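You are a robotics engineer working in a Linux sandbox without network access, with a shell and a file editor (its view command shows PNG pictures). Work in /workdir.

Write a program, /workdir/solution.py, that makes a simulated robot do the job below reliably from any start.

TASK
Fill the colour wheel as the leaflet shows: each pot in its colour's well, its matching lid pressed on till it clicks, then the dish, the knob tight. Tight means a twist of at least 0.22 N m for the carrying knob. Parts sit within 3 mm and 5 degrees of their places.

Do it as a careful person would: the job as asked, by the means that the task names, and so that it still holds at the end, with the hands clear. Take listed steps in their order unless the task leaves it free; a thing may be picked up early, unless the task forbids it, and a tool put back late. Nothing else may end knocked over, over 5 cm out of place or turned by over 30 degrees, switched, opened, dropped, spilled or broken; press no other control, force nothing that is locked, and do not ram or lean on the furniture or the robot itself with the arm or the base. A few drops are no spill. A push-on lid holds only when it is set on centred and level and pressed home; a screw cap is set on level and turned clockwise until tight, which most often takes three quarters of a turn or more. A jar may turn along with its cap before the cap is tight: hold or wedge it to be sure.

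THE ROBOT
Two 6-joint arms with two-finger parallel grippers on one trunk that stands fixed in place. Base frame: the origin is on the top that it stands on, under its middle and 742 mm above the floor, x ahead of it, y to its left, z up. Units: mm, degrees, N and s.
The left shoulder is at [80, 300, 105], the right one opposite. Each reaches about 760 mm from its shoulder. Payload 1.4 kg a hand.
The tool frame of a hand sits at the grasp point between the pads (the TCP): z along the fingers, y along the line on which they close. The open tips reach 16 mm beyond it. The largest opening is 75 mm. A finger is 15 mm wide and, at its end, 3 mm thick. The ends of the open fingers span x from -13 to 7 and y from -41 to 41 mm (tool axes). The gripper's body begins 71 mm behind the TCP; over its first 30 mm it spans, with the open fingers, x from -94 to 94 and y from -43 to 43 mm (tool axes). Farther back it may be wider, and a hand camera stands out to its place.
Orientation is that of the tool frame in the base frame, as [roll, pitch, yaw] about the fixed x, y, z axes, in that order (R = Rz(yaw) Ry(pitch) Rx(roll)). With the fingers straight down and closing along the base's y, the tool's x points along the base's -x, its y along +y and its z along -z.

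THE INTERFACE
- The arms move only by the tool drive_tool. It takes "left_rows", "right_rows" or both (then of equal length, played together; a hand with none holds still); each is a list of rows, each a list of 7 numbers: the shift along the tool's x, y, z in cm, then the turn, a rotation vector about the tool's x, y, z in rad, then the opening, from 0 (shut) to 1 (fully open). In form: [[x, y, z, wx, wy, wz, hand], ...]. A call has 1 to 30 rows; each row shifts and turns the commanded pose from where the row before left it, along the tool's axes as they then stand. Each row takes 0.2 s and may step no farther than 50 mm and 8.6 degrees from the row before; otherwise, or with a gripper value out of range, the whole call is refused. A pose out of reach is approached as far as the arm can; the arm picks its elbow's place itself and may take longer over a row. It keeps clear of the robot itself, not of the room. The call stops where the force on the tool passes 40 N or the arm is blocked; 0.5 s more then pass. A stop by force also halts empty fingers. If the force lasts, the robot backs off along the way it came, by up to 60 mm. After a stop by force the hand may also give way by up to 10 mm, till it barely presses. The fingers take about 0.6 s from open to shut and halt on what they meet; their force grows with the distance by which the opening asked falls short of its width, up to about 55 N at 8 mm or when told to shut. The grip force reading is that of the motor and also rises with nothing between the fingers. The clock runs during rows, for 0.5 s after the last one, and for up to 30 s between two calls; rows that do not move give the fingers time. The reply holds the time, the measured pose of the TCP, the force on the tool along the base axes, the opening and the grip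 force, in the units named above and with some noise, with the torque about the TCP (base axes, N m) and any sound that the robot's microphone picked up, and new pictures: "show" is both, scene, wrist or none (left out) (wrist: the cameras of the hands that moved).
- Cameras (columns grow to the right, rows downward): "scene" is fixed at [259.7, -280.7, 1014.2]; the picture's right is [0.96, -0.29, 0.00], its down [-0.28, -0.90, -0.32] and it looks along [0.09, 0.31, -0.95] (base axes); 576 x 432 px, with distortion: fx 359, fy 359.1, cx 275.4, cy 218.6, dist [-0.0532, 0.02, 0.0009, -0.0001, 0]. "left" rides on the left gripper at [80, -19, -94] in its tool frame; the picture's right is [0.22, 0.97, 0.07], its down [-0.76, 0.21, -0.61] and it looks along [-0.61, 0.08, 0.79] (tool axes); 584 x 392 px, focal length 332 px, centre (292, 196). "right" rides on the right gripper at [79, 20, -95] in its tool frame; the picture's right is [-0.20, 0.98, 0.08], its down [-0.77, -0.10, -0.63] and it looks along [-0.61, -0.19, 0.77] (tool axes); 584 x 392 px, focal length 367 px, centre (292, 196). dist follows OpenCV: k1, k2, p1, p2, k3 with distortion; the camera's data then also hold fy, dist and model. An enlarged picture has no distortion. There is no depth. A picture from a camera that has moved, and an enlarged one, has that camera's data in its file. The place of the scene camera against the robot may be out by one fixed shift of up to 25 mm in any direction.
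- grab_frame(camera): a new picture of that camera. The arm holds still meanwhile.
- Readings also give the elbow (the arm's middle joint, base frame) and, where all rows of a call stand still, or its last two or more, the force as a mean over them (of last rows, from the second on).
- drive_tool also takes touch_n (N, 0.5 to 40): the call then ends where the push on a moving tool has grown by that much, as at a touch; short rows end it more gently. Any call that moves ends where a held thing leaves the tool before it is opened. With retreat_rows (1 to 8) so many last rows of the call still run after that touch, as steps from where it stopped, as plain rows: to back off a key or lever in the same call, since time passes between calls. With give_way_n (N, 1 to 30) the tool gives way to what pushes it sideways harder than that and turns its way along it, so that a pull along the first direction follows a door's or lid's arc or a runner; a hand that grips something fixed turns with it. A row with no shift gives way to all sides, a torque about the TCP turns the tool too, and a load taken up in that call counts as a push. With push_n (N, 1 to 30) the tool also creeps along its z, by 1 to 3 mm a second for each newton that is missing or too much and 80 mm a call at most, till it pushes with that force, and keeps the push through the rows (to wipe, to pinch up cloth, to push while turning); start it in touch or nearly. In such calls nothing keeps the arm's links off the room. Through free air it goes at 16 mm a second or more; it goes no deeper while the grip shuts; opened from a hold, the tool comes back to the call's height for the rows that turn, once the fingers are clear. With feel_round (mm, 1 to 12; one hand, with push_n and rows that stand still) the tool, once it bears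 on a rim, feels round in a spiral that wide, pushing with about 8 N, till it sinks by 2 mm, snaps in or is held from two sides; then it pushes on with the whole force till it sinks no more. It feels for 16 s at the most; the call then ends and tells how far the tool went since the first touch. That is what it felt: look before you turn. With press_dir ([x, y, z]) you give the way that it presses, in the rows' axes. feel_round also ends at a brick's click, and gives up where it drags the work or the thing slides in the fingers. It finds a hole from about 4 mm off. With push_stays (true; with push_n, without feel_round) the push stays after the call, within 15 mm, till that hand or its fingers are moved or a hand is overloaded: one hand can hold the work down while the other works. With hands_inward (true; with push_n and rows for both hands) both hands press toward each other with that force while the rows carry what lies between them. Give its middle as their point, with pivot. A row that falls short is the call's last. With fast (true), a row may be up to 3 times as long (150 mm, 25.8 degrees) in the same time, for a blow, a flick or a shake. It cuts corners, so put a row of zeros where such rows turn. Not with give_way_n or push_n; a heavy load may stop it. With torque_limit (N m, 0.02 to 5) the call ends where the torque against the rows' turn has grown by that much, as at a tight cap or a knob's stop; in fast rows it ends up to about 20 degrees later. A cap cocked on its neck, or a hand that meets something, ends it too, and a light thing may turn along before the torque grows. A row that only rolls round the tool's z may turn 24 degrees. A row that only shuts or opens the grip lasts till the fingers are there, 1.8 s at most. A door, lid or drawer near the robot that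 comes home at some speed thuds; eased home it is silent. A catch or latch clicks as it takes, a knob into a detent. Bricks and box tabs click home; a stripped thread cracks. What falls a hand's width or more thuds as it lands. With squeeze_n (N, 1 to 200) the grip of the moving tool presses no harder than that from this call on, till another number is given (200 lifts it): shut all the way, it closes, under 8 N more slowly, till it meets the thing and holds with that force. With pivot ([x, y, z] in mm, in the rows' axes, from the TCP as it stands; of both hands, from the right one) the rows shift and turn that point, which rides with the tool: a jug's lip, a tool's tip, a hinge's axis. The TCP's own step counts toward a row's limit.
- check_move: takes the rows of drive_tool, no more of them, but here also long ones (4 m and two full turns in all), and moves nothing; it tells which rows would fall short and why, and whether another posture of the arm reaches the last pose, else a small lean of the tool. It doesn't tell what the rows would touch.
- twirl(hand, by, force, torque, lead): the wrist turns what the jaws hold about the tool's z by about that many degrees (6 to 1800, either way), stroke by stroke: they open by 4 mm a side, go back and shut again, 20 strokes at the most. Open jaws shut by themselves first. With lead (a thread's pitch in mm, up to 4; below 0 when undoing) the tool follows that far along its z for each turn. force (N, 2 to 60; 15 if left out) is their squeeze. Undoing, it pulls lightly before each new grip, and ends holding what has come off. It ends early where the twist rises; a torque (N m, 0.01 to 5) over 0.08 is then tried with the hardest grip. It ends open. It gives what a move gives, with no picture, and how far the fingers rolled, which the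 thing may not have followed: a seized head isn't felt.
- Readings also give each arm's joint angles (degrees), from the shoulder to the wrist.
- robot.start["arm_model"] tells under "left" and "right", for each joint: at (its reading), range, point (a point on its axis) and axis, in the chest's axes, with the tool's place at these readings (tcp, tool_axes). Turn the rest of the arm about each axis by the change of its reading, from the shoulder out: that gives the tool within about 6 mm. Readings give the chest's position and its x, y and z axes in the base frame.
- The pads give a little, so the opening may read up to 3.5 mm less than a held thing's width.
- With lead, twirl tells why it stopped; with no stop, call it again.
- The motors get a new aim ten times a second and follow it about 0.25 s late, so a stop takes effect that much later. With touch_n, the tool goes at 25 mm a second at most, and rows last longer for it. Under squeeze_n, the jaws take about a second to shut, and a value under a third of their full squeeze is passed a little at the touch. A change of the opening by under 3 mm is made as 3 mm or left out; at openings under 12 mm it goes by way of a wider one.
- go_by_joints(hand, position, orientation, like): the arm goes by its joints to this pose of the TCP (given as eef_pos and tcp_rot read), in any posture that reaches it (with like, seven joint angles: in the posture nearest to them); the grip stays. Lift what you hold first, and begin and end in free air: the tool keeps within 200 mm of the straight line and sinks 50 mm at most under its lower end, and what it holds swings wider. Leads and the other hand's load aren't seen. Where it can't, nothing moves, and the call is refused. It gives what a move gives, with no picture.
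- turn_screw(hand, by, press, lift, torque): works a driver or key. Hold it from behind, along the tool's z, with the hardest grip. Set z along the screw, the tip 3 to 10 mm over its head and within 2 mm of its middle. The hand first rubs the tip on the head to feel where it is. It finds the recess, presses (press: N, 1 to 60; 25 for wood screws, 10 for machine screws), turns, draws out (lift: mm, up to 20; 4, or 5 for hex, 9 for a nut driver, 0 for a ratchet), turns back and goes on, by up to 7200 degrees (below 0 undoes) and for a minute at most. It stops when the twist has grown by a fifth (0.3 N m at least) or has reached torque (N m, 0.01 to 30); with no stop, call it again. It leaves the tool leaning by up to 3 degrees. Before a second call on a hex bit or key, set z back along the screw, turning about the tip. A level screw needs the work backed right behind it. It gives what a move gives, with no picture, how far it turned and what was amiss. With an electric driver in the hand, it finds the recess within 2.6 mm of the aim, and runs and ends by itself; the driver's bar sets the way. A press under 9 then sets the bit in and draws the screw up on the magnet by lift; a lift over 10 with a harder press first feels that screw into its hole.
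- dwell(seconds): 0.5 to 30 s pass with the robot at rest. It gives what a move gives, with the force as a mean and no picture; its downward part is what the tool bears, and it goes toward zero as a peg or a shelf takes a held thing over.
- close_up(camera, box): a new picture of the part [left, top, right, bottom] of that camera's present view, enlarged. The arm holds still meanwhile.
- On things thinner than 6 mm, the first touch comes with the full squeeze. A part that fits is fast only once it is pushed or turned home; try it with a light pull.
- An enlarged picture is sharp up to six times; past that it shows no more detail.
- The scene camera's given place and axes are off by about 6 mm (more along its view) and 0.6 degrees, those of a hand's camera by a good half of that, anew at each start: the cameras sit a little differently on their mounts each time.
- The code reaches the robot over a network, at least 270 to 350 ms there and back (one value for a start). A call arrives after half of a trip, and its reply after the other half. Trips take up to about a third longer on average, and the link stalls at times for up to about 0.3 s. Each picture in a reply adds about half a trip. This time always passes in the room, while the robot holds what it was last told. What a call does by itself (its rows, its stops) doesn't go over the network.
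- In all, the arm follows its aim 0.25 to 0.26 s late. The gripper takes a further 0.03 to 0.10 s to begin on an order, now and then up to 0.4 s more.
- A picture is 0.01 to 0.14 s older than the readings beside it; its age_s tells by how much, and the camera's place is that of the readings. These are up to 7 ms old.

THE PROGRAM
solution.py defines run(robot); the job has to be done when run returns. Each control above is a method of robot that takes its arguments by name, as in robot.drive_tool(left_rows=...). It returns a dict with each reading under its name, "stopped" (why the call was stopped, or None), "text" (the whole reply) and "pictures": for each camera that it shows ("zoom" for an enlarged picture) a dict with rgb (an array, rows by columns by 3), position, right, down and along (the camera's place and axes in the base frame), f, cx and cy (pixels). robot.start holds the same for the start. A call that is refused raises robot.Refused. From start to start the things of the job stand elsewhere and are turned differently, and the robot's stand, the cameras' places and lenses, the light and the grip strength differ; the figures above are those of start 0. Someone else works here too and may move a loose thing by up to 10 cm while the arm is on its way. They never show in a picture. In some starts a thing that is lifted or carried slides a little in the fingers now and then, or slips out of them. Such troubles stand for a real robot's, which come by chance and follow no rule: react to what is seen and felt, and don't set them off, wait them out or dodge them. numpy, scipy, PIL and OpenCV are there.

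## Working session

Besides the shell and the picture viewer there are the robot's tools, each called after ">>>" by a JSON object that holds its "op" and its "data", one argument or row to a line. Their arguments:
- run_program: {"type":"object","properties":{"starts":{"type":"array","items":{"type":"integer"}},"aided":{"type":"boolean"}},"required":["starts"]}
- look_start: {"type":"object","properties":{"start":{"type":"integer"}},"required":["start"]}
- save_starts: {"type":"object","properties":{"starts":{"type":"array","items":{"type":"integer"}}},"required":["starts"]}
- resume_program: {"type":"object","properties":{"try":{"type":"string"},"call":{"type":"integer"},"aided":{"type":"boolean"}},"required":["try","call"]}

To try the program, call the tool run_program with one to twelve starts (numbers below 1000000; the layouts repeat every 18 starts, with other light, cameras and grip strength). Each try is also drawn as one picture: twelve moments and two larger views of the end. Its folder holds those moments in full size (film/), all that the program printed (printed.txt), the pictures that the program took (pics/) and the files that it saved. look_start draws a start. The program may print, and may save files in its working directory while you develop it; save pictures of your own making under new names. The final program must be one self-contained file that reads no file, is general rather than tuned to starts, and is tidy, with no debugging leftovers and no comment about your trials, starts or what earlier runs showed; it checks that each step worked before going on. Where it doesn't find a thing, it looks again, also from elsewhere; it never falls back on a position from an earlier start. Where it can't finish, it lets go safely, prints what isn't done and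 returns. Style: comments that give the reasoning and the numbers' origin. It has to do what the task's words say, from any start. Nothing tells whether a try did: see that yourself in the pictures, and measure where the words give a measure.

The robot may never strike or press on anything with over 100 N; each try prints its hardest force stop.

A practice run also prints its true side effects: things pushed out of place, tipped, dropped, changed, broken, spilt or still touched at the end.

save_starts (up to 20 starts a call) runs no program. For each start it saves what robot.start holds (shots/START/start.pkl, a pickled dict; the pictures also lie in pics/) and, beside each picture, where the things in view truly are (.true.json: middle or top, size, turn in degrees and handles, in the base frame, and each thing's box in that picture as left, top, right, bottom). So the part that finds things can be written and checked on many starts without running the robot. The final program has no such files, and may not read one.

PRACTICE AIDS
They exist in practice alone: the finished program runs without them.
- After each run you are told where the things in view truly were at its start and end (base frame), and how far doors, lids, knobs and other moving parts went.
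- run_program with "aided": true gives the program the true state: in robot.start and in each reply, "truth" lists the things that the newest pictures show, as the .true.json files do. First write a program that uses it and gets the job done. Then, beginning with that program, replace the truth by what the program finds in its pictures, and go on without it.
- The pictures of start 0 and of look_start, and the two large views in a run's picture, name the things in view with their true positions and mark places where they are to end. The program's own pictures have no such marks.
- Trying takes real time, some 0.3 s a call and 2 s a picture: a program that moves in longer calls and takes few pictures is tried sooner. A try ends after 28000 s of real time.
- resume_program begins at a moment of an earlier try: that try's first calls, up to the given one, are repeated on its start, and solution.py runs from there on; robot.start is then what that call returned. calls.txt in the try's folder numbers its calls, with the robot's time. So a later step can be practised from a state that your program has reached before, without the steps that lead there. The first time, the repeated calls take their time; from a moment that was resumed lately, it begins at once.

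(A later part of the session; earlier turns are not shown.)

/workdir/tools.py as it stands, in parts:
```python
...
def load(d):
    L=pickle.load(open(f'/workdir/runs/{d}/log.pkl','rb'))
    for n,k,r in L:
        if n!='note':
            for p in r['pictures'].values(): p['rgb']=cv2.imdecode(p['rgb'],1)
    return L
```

View /workdir/tmp/a.png

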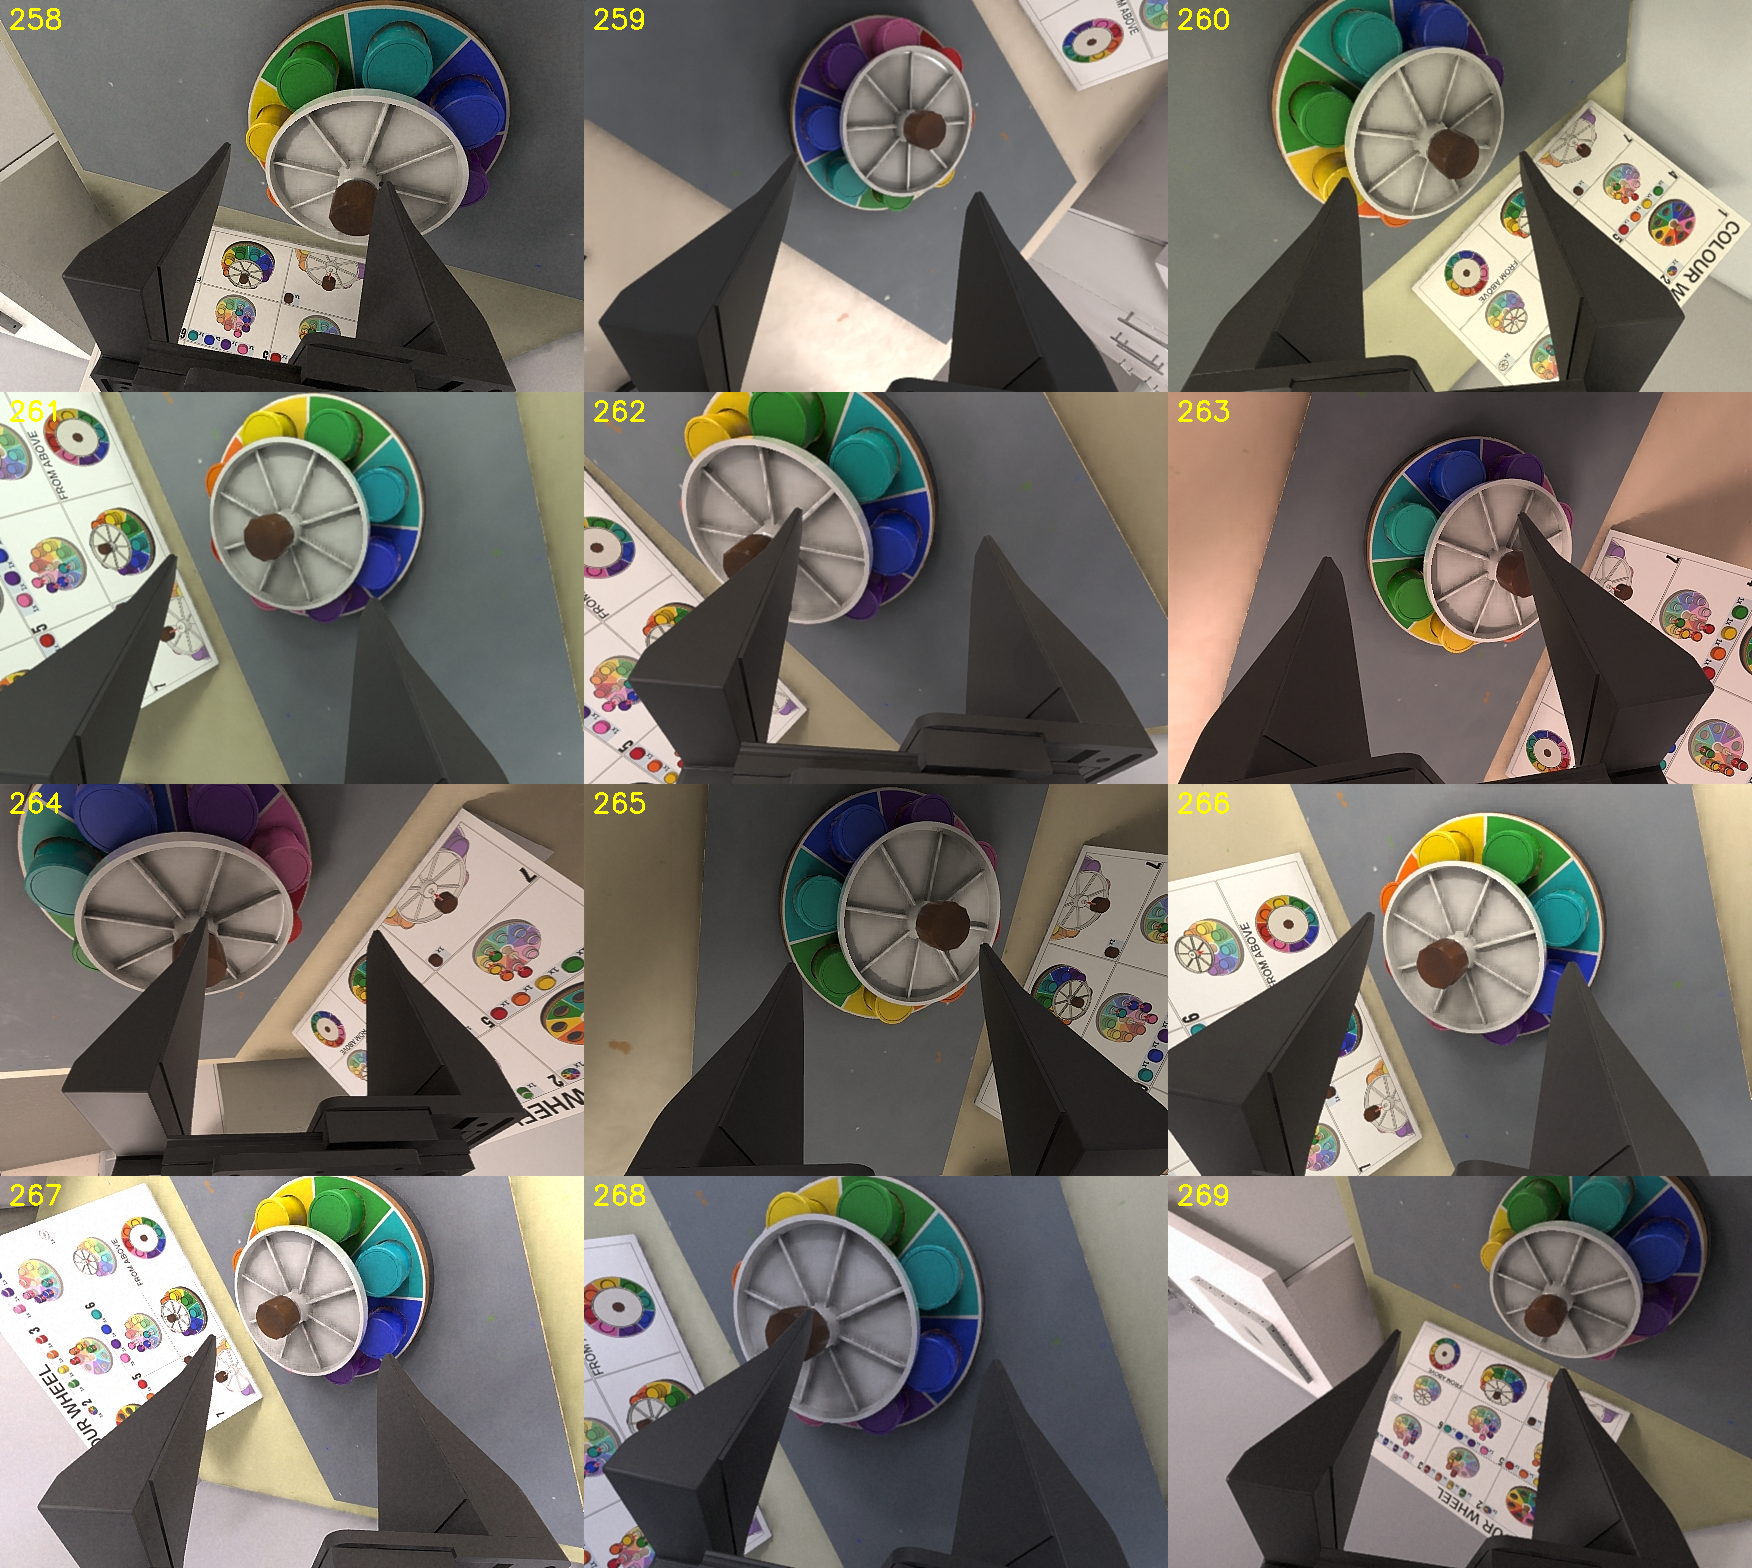

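```bash
cd /workdir && cat > tmp/pre.py <<'E'
import sys, glob, os, cv2, json, numpy as np
ims=[]
for s in (260,262,264,265,268):
    d=f'runs/066_start{s}'
    fs=sorted(glob.glob(d+'/pics/*.png'), key=lambda f:int(os.path.basename(f).split('_')[0]))
    # high overview pictures in the second half of the run, before the dish
    hi=[]
    for i,f in enumerate(fs):
        j=json.load(open(f[:-4]+'.json'))
        im=cv2.imread(f); hsv=cv2.cvtColor(im,cv2.COLOR_BGR2HSV)
        sat=(hsv[...,1]>140)&(hsv[...,2]>60)
        red=(sat&((hsv[...,0]<3)|(hsv[...,0]>173))).sum()
        if i>len(fs)*0.55 and j['position'][2]>215 and red>1500: hi.append(f)
    for f in hi[-3:]+[hi[-1]]*(3-len(hi[-3:])):
        im=cv2.resize(cv2.imread(f),(584,392)); cv2.putText(im,f'{s} {os.path.basename(f)}',(8,28),0,0.8,(0,255,255),2); ims.append(im)
cv2.imwrite('tmp/a.png',np.vstack([np.hstack(ims[i:i+3]) for i in range(0,len(ims),3)]))
E
./py tmp/pre.py
```

```text
Traceback (most recent call last):
  File "/workdir/tmp/pre.py", line 14, in <module>
    for f in hi[-3:]+[hi[-1]]*(3-len(hi[-3:])):
                      ~~^^^^
IndexError: list index out of range
```

View /workdir/tmp/a.png

```text
The path /workdir/tmp/a.png does not exist. Please provide a valid path.
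```

```bash
cd /workdir && cat > tmp/pre.py <<'E'
import sys, glob, os, cv2, json, numpy as np
ims=[]
for s in (260,262,264,265,268):
    d=f'runs/066_start{s}'
    fs=sorted(glob.glob(d+'/pics/*.png'), key=lambda f:int(os.path.basename(f).split('_')[0]))
    hi=[]
    for i,f in enumerate(fs):
        if i<len(fs)*0.55: continue
        im=cv2.imread(f); hsv=cv2.cvtColor(im,cv2.COLOR_BGR2HSV); h=hsv[...,0]
        sat=(hsv[...,1]>110)&(hsv[...,2]>50)
        c=[(sat&m).sum() for m in ((h<2)|(h>173),(h>6)&(h<15),(h>158)&(h<170),(h>45)&(h<70),(h>105)&(h<122))]
        if min(c)>700: hi.append(f)
    for f in (hi[-4:]+[fs[0]]*4)[:4]:
        im=cv2.resize(cv2.imread(f),(438,294)); cv2.putText(im,f'{s} {os.path.basename(f)}',(8,22),0,0.6,(0,255,255),2); ims.append(im)
cv2.imwrite('tmp/a.png',np.vstack([np.hstack(ims[i:i+4]) for i in range(0,len(ims),4)]))
E
./py tmp/pre.py
```

```text
(no output)
```

View /workdir/tmp/a.png

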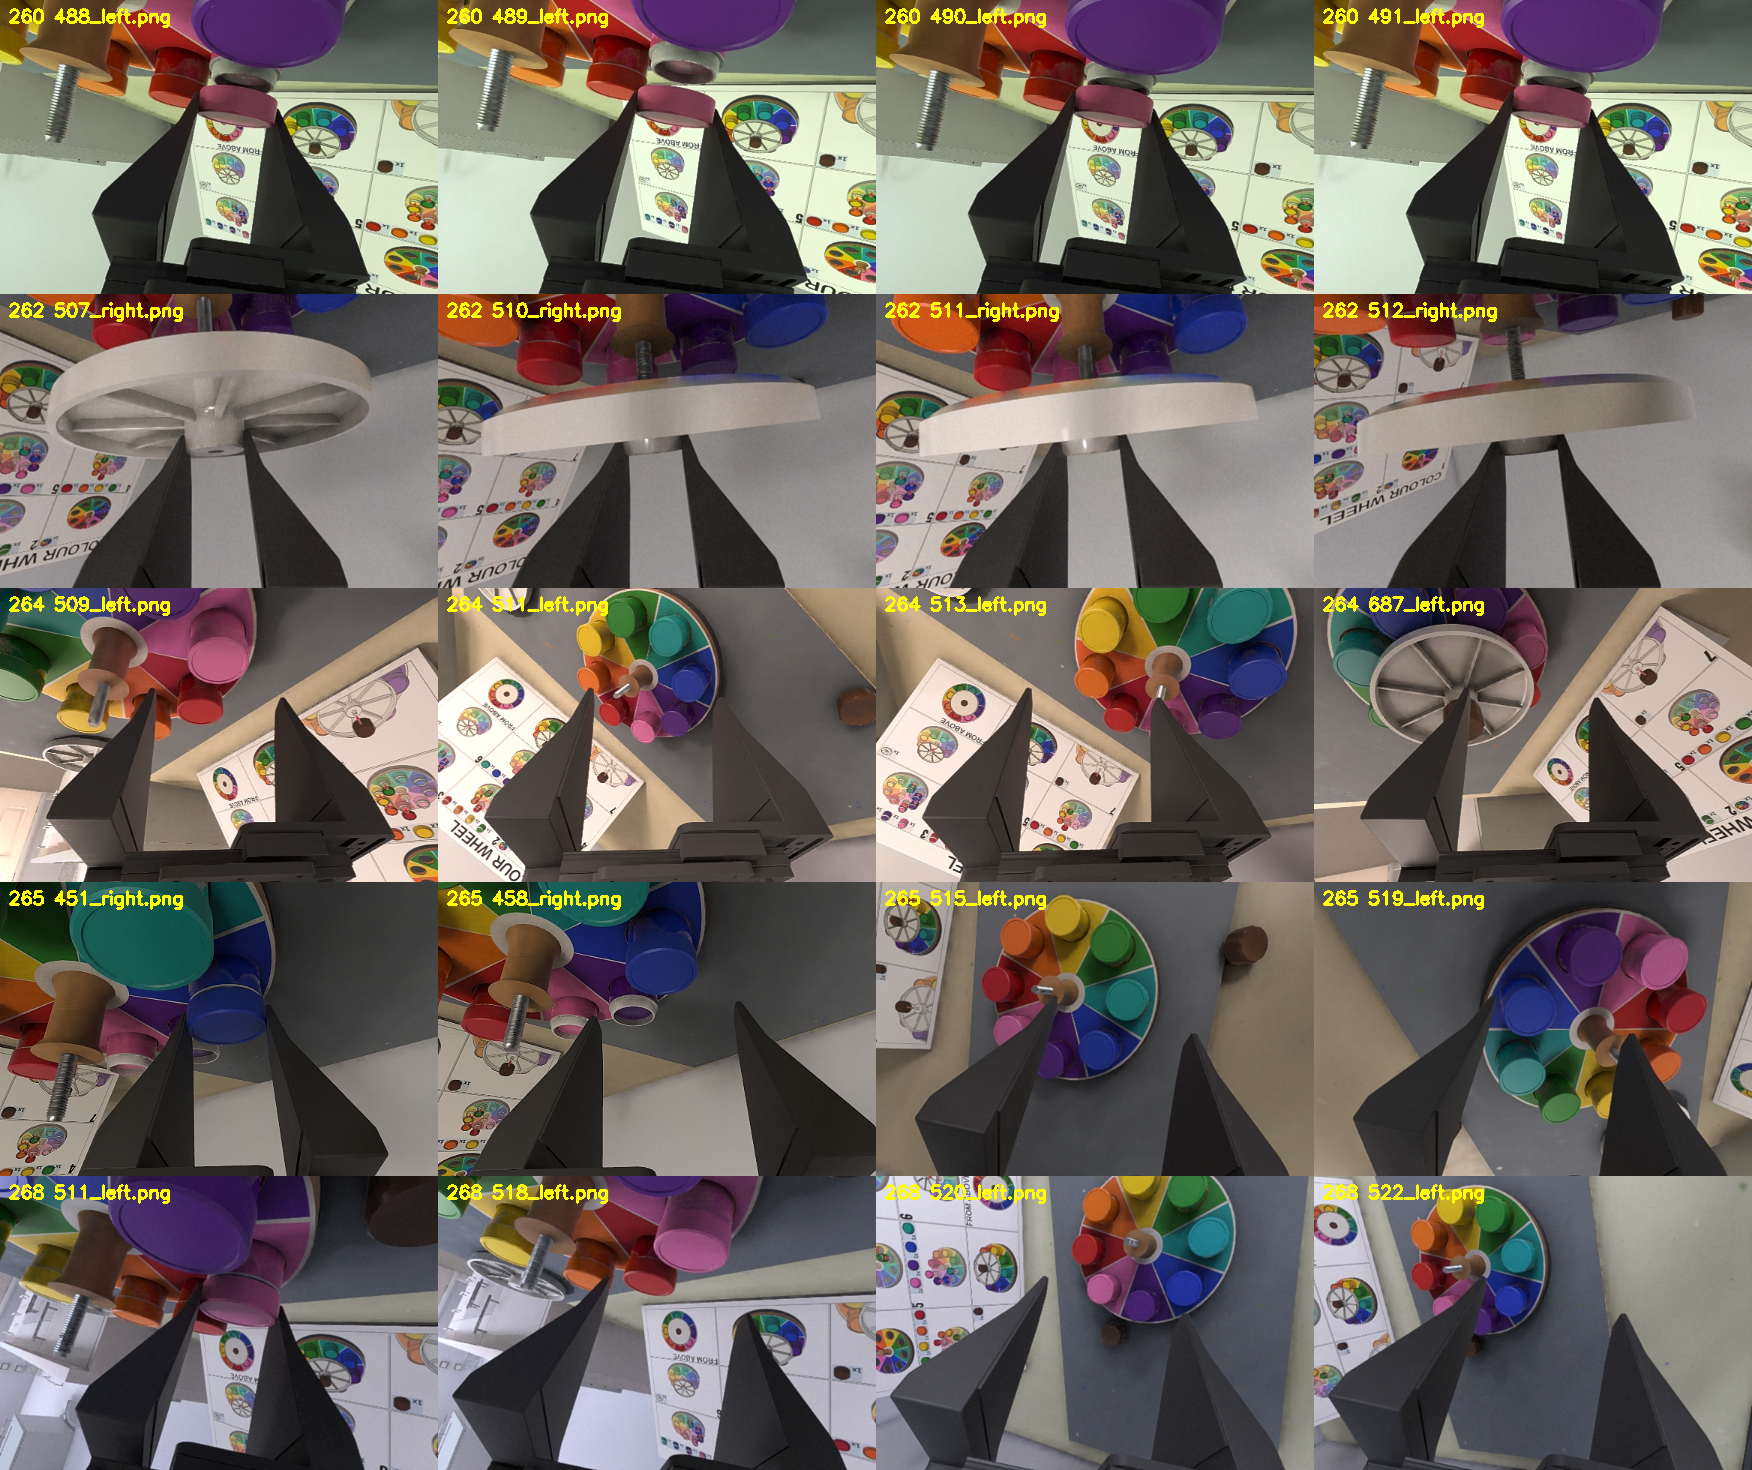

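```bash
cd /workdir && cat > tmp/pre2.py <<'E'
import glob, os, cv2, numpy as np
ims=[]
for s,a,b in ((260,492,535),(262,480,503)):
    fs=sorted(glob.glob(f'runs/066_start{s}/pics/*.png'), key=lambda f:int(os.path.basename(f).split('_')[0]))
    fs=[f for f in fs if a<=int(os.path.basename(f).split('_')[0])<=b]
    for f in (fs[:12] if s==260 else fs[-8:]):
        im=cv2.resize(cv2.imread(f),(438,294)); cv2.putText(im,f'{s} {os.path.basename(f)}',(8,22),0,0.6,(0,255,255),2); ims.append(im)
while len(ims)%4: ims.append(0*ims[0])
cv2.imwrite('tmp/a.png',np.vstack([np.hstack(ims[i:i+4]) for i in range(0,len(ims),4)]))
E
./py tmp/pre2.py
```

```text
(no output)
```

View /workdir/tmp/a.png

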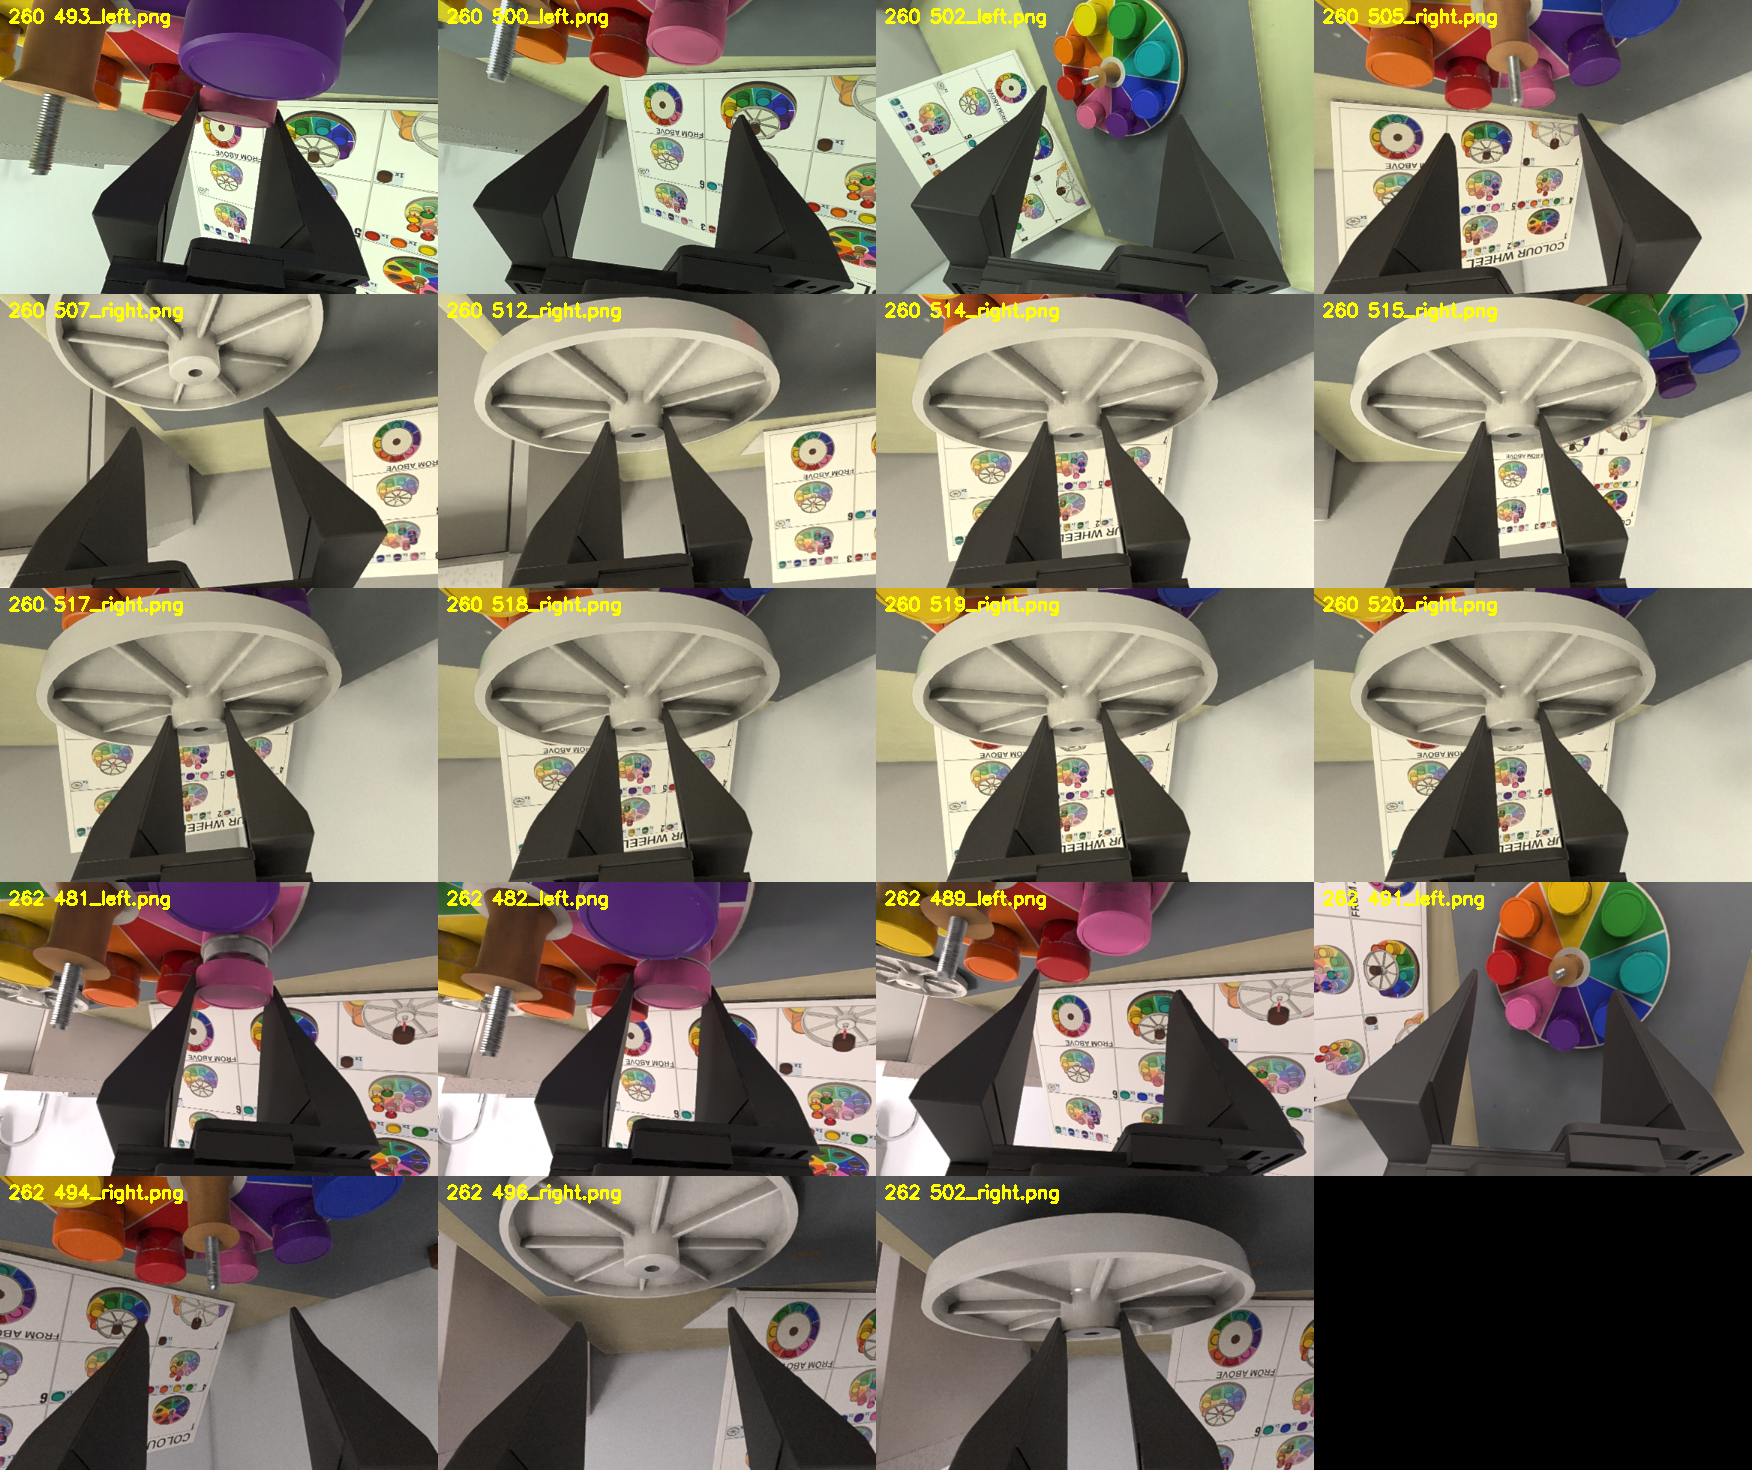

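```bash
cd /workdir && cmp solution.py runs/066_start269/solution.py && echo "same as tested" && ./py -m py_compile solution.py && echo compiles; grep -nE "open\(|pickle|truth|\.json|note\(|imwrite" solution.py; for d in runs/066_start*; do echo "$d: $(tr '\n' '|' < $d/printed.txt)"; done
```

```text
same as tested
compiles
runs/066_start258: Trying again, as a pose is out of reach.|The colour wheel is filled and its knob is tight.|
runs/066_start259: The colour wheel is filled and its knob is tight.|
runs/066_start260: The colour wheel is filled and its knob is tight.|
runs/066_start261: Trying again, as the teal pot is not where it was.|The colour wheel is filled and its knob is tight.|
runs/066_start262: Trying again, as the teal pot is not where it was.|The colour wheel is filled and its knob is tight.|
runs/066_start263: Trying again, as the red lid is not where it was.|Trying again, as the pink lid slipped out.|The colour wheel is filled and its knob is tight.|
runs/066_start264: Trying again, as the blue lid is not where it was.|The colour wheel is filled and its knob is tight.|
runs/066_start265: Trying again, as the red pot is not where it was.|The colour wheel is filled and its knob is tight.|
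runs/066_start266: The colour wheel is filled and its knob is tight.|
runs/066_start267: The colour wheel is filled and its knob is tight.|
runs/066_start268: Trying again, as the yellow pot slipped out.|The colour wheel is filled and its knob is tight.|
runs/066_start269: The colour wheel is filled and its knob is tight.|
```

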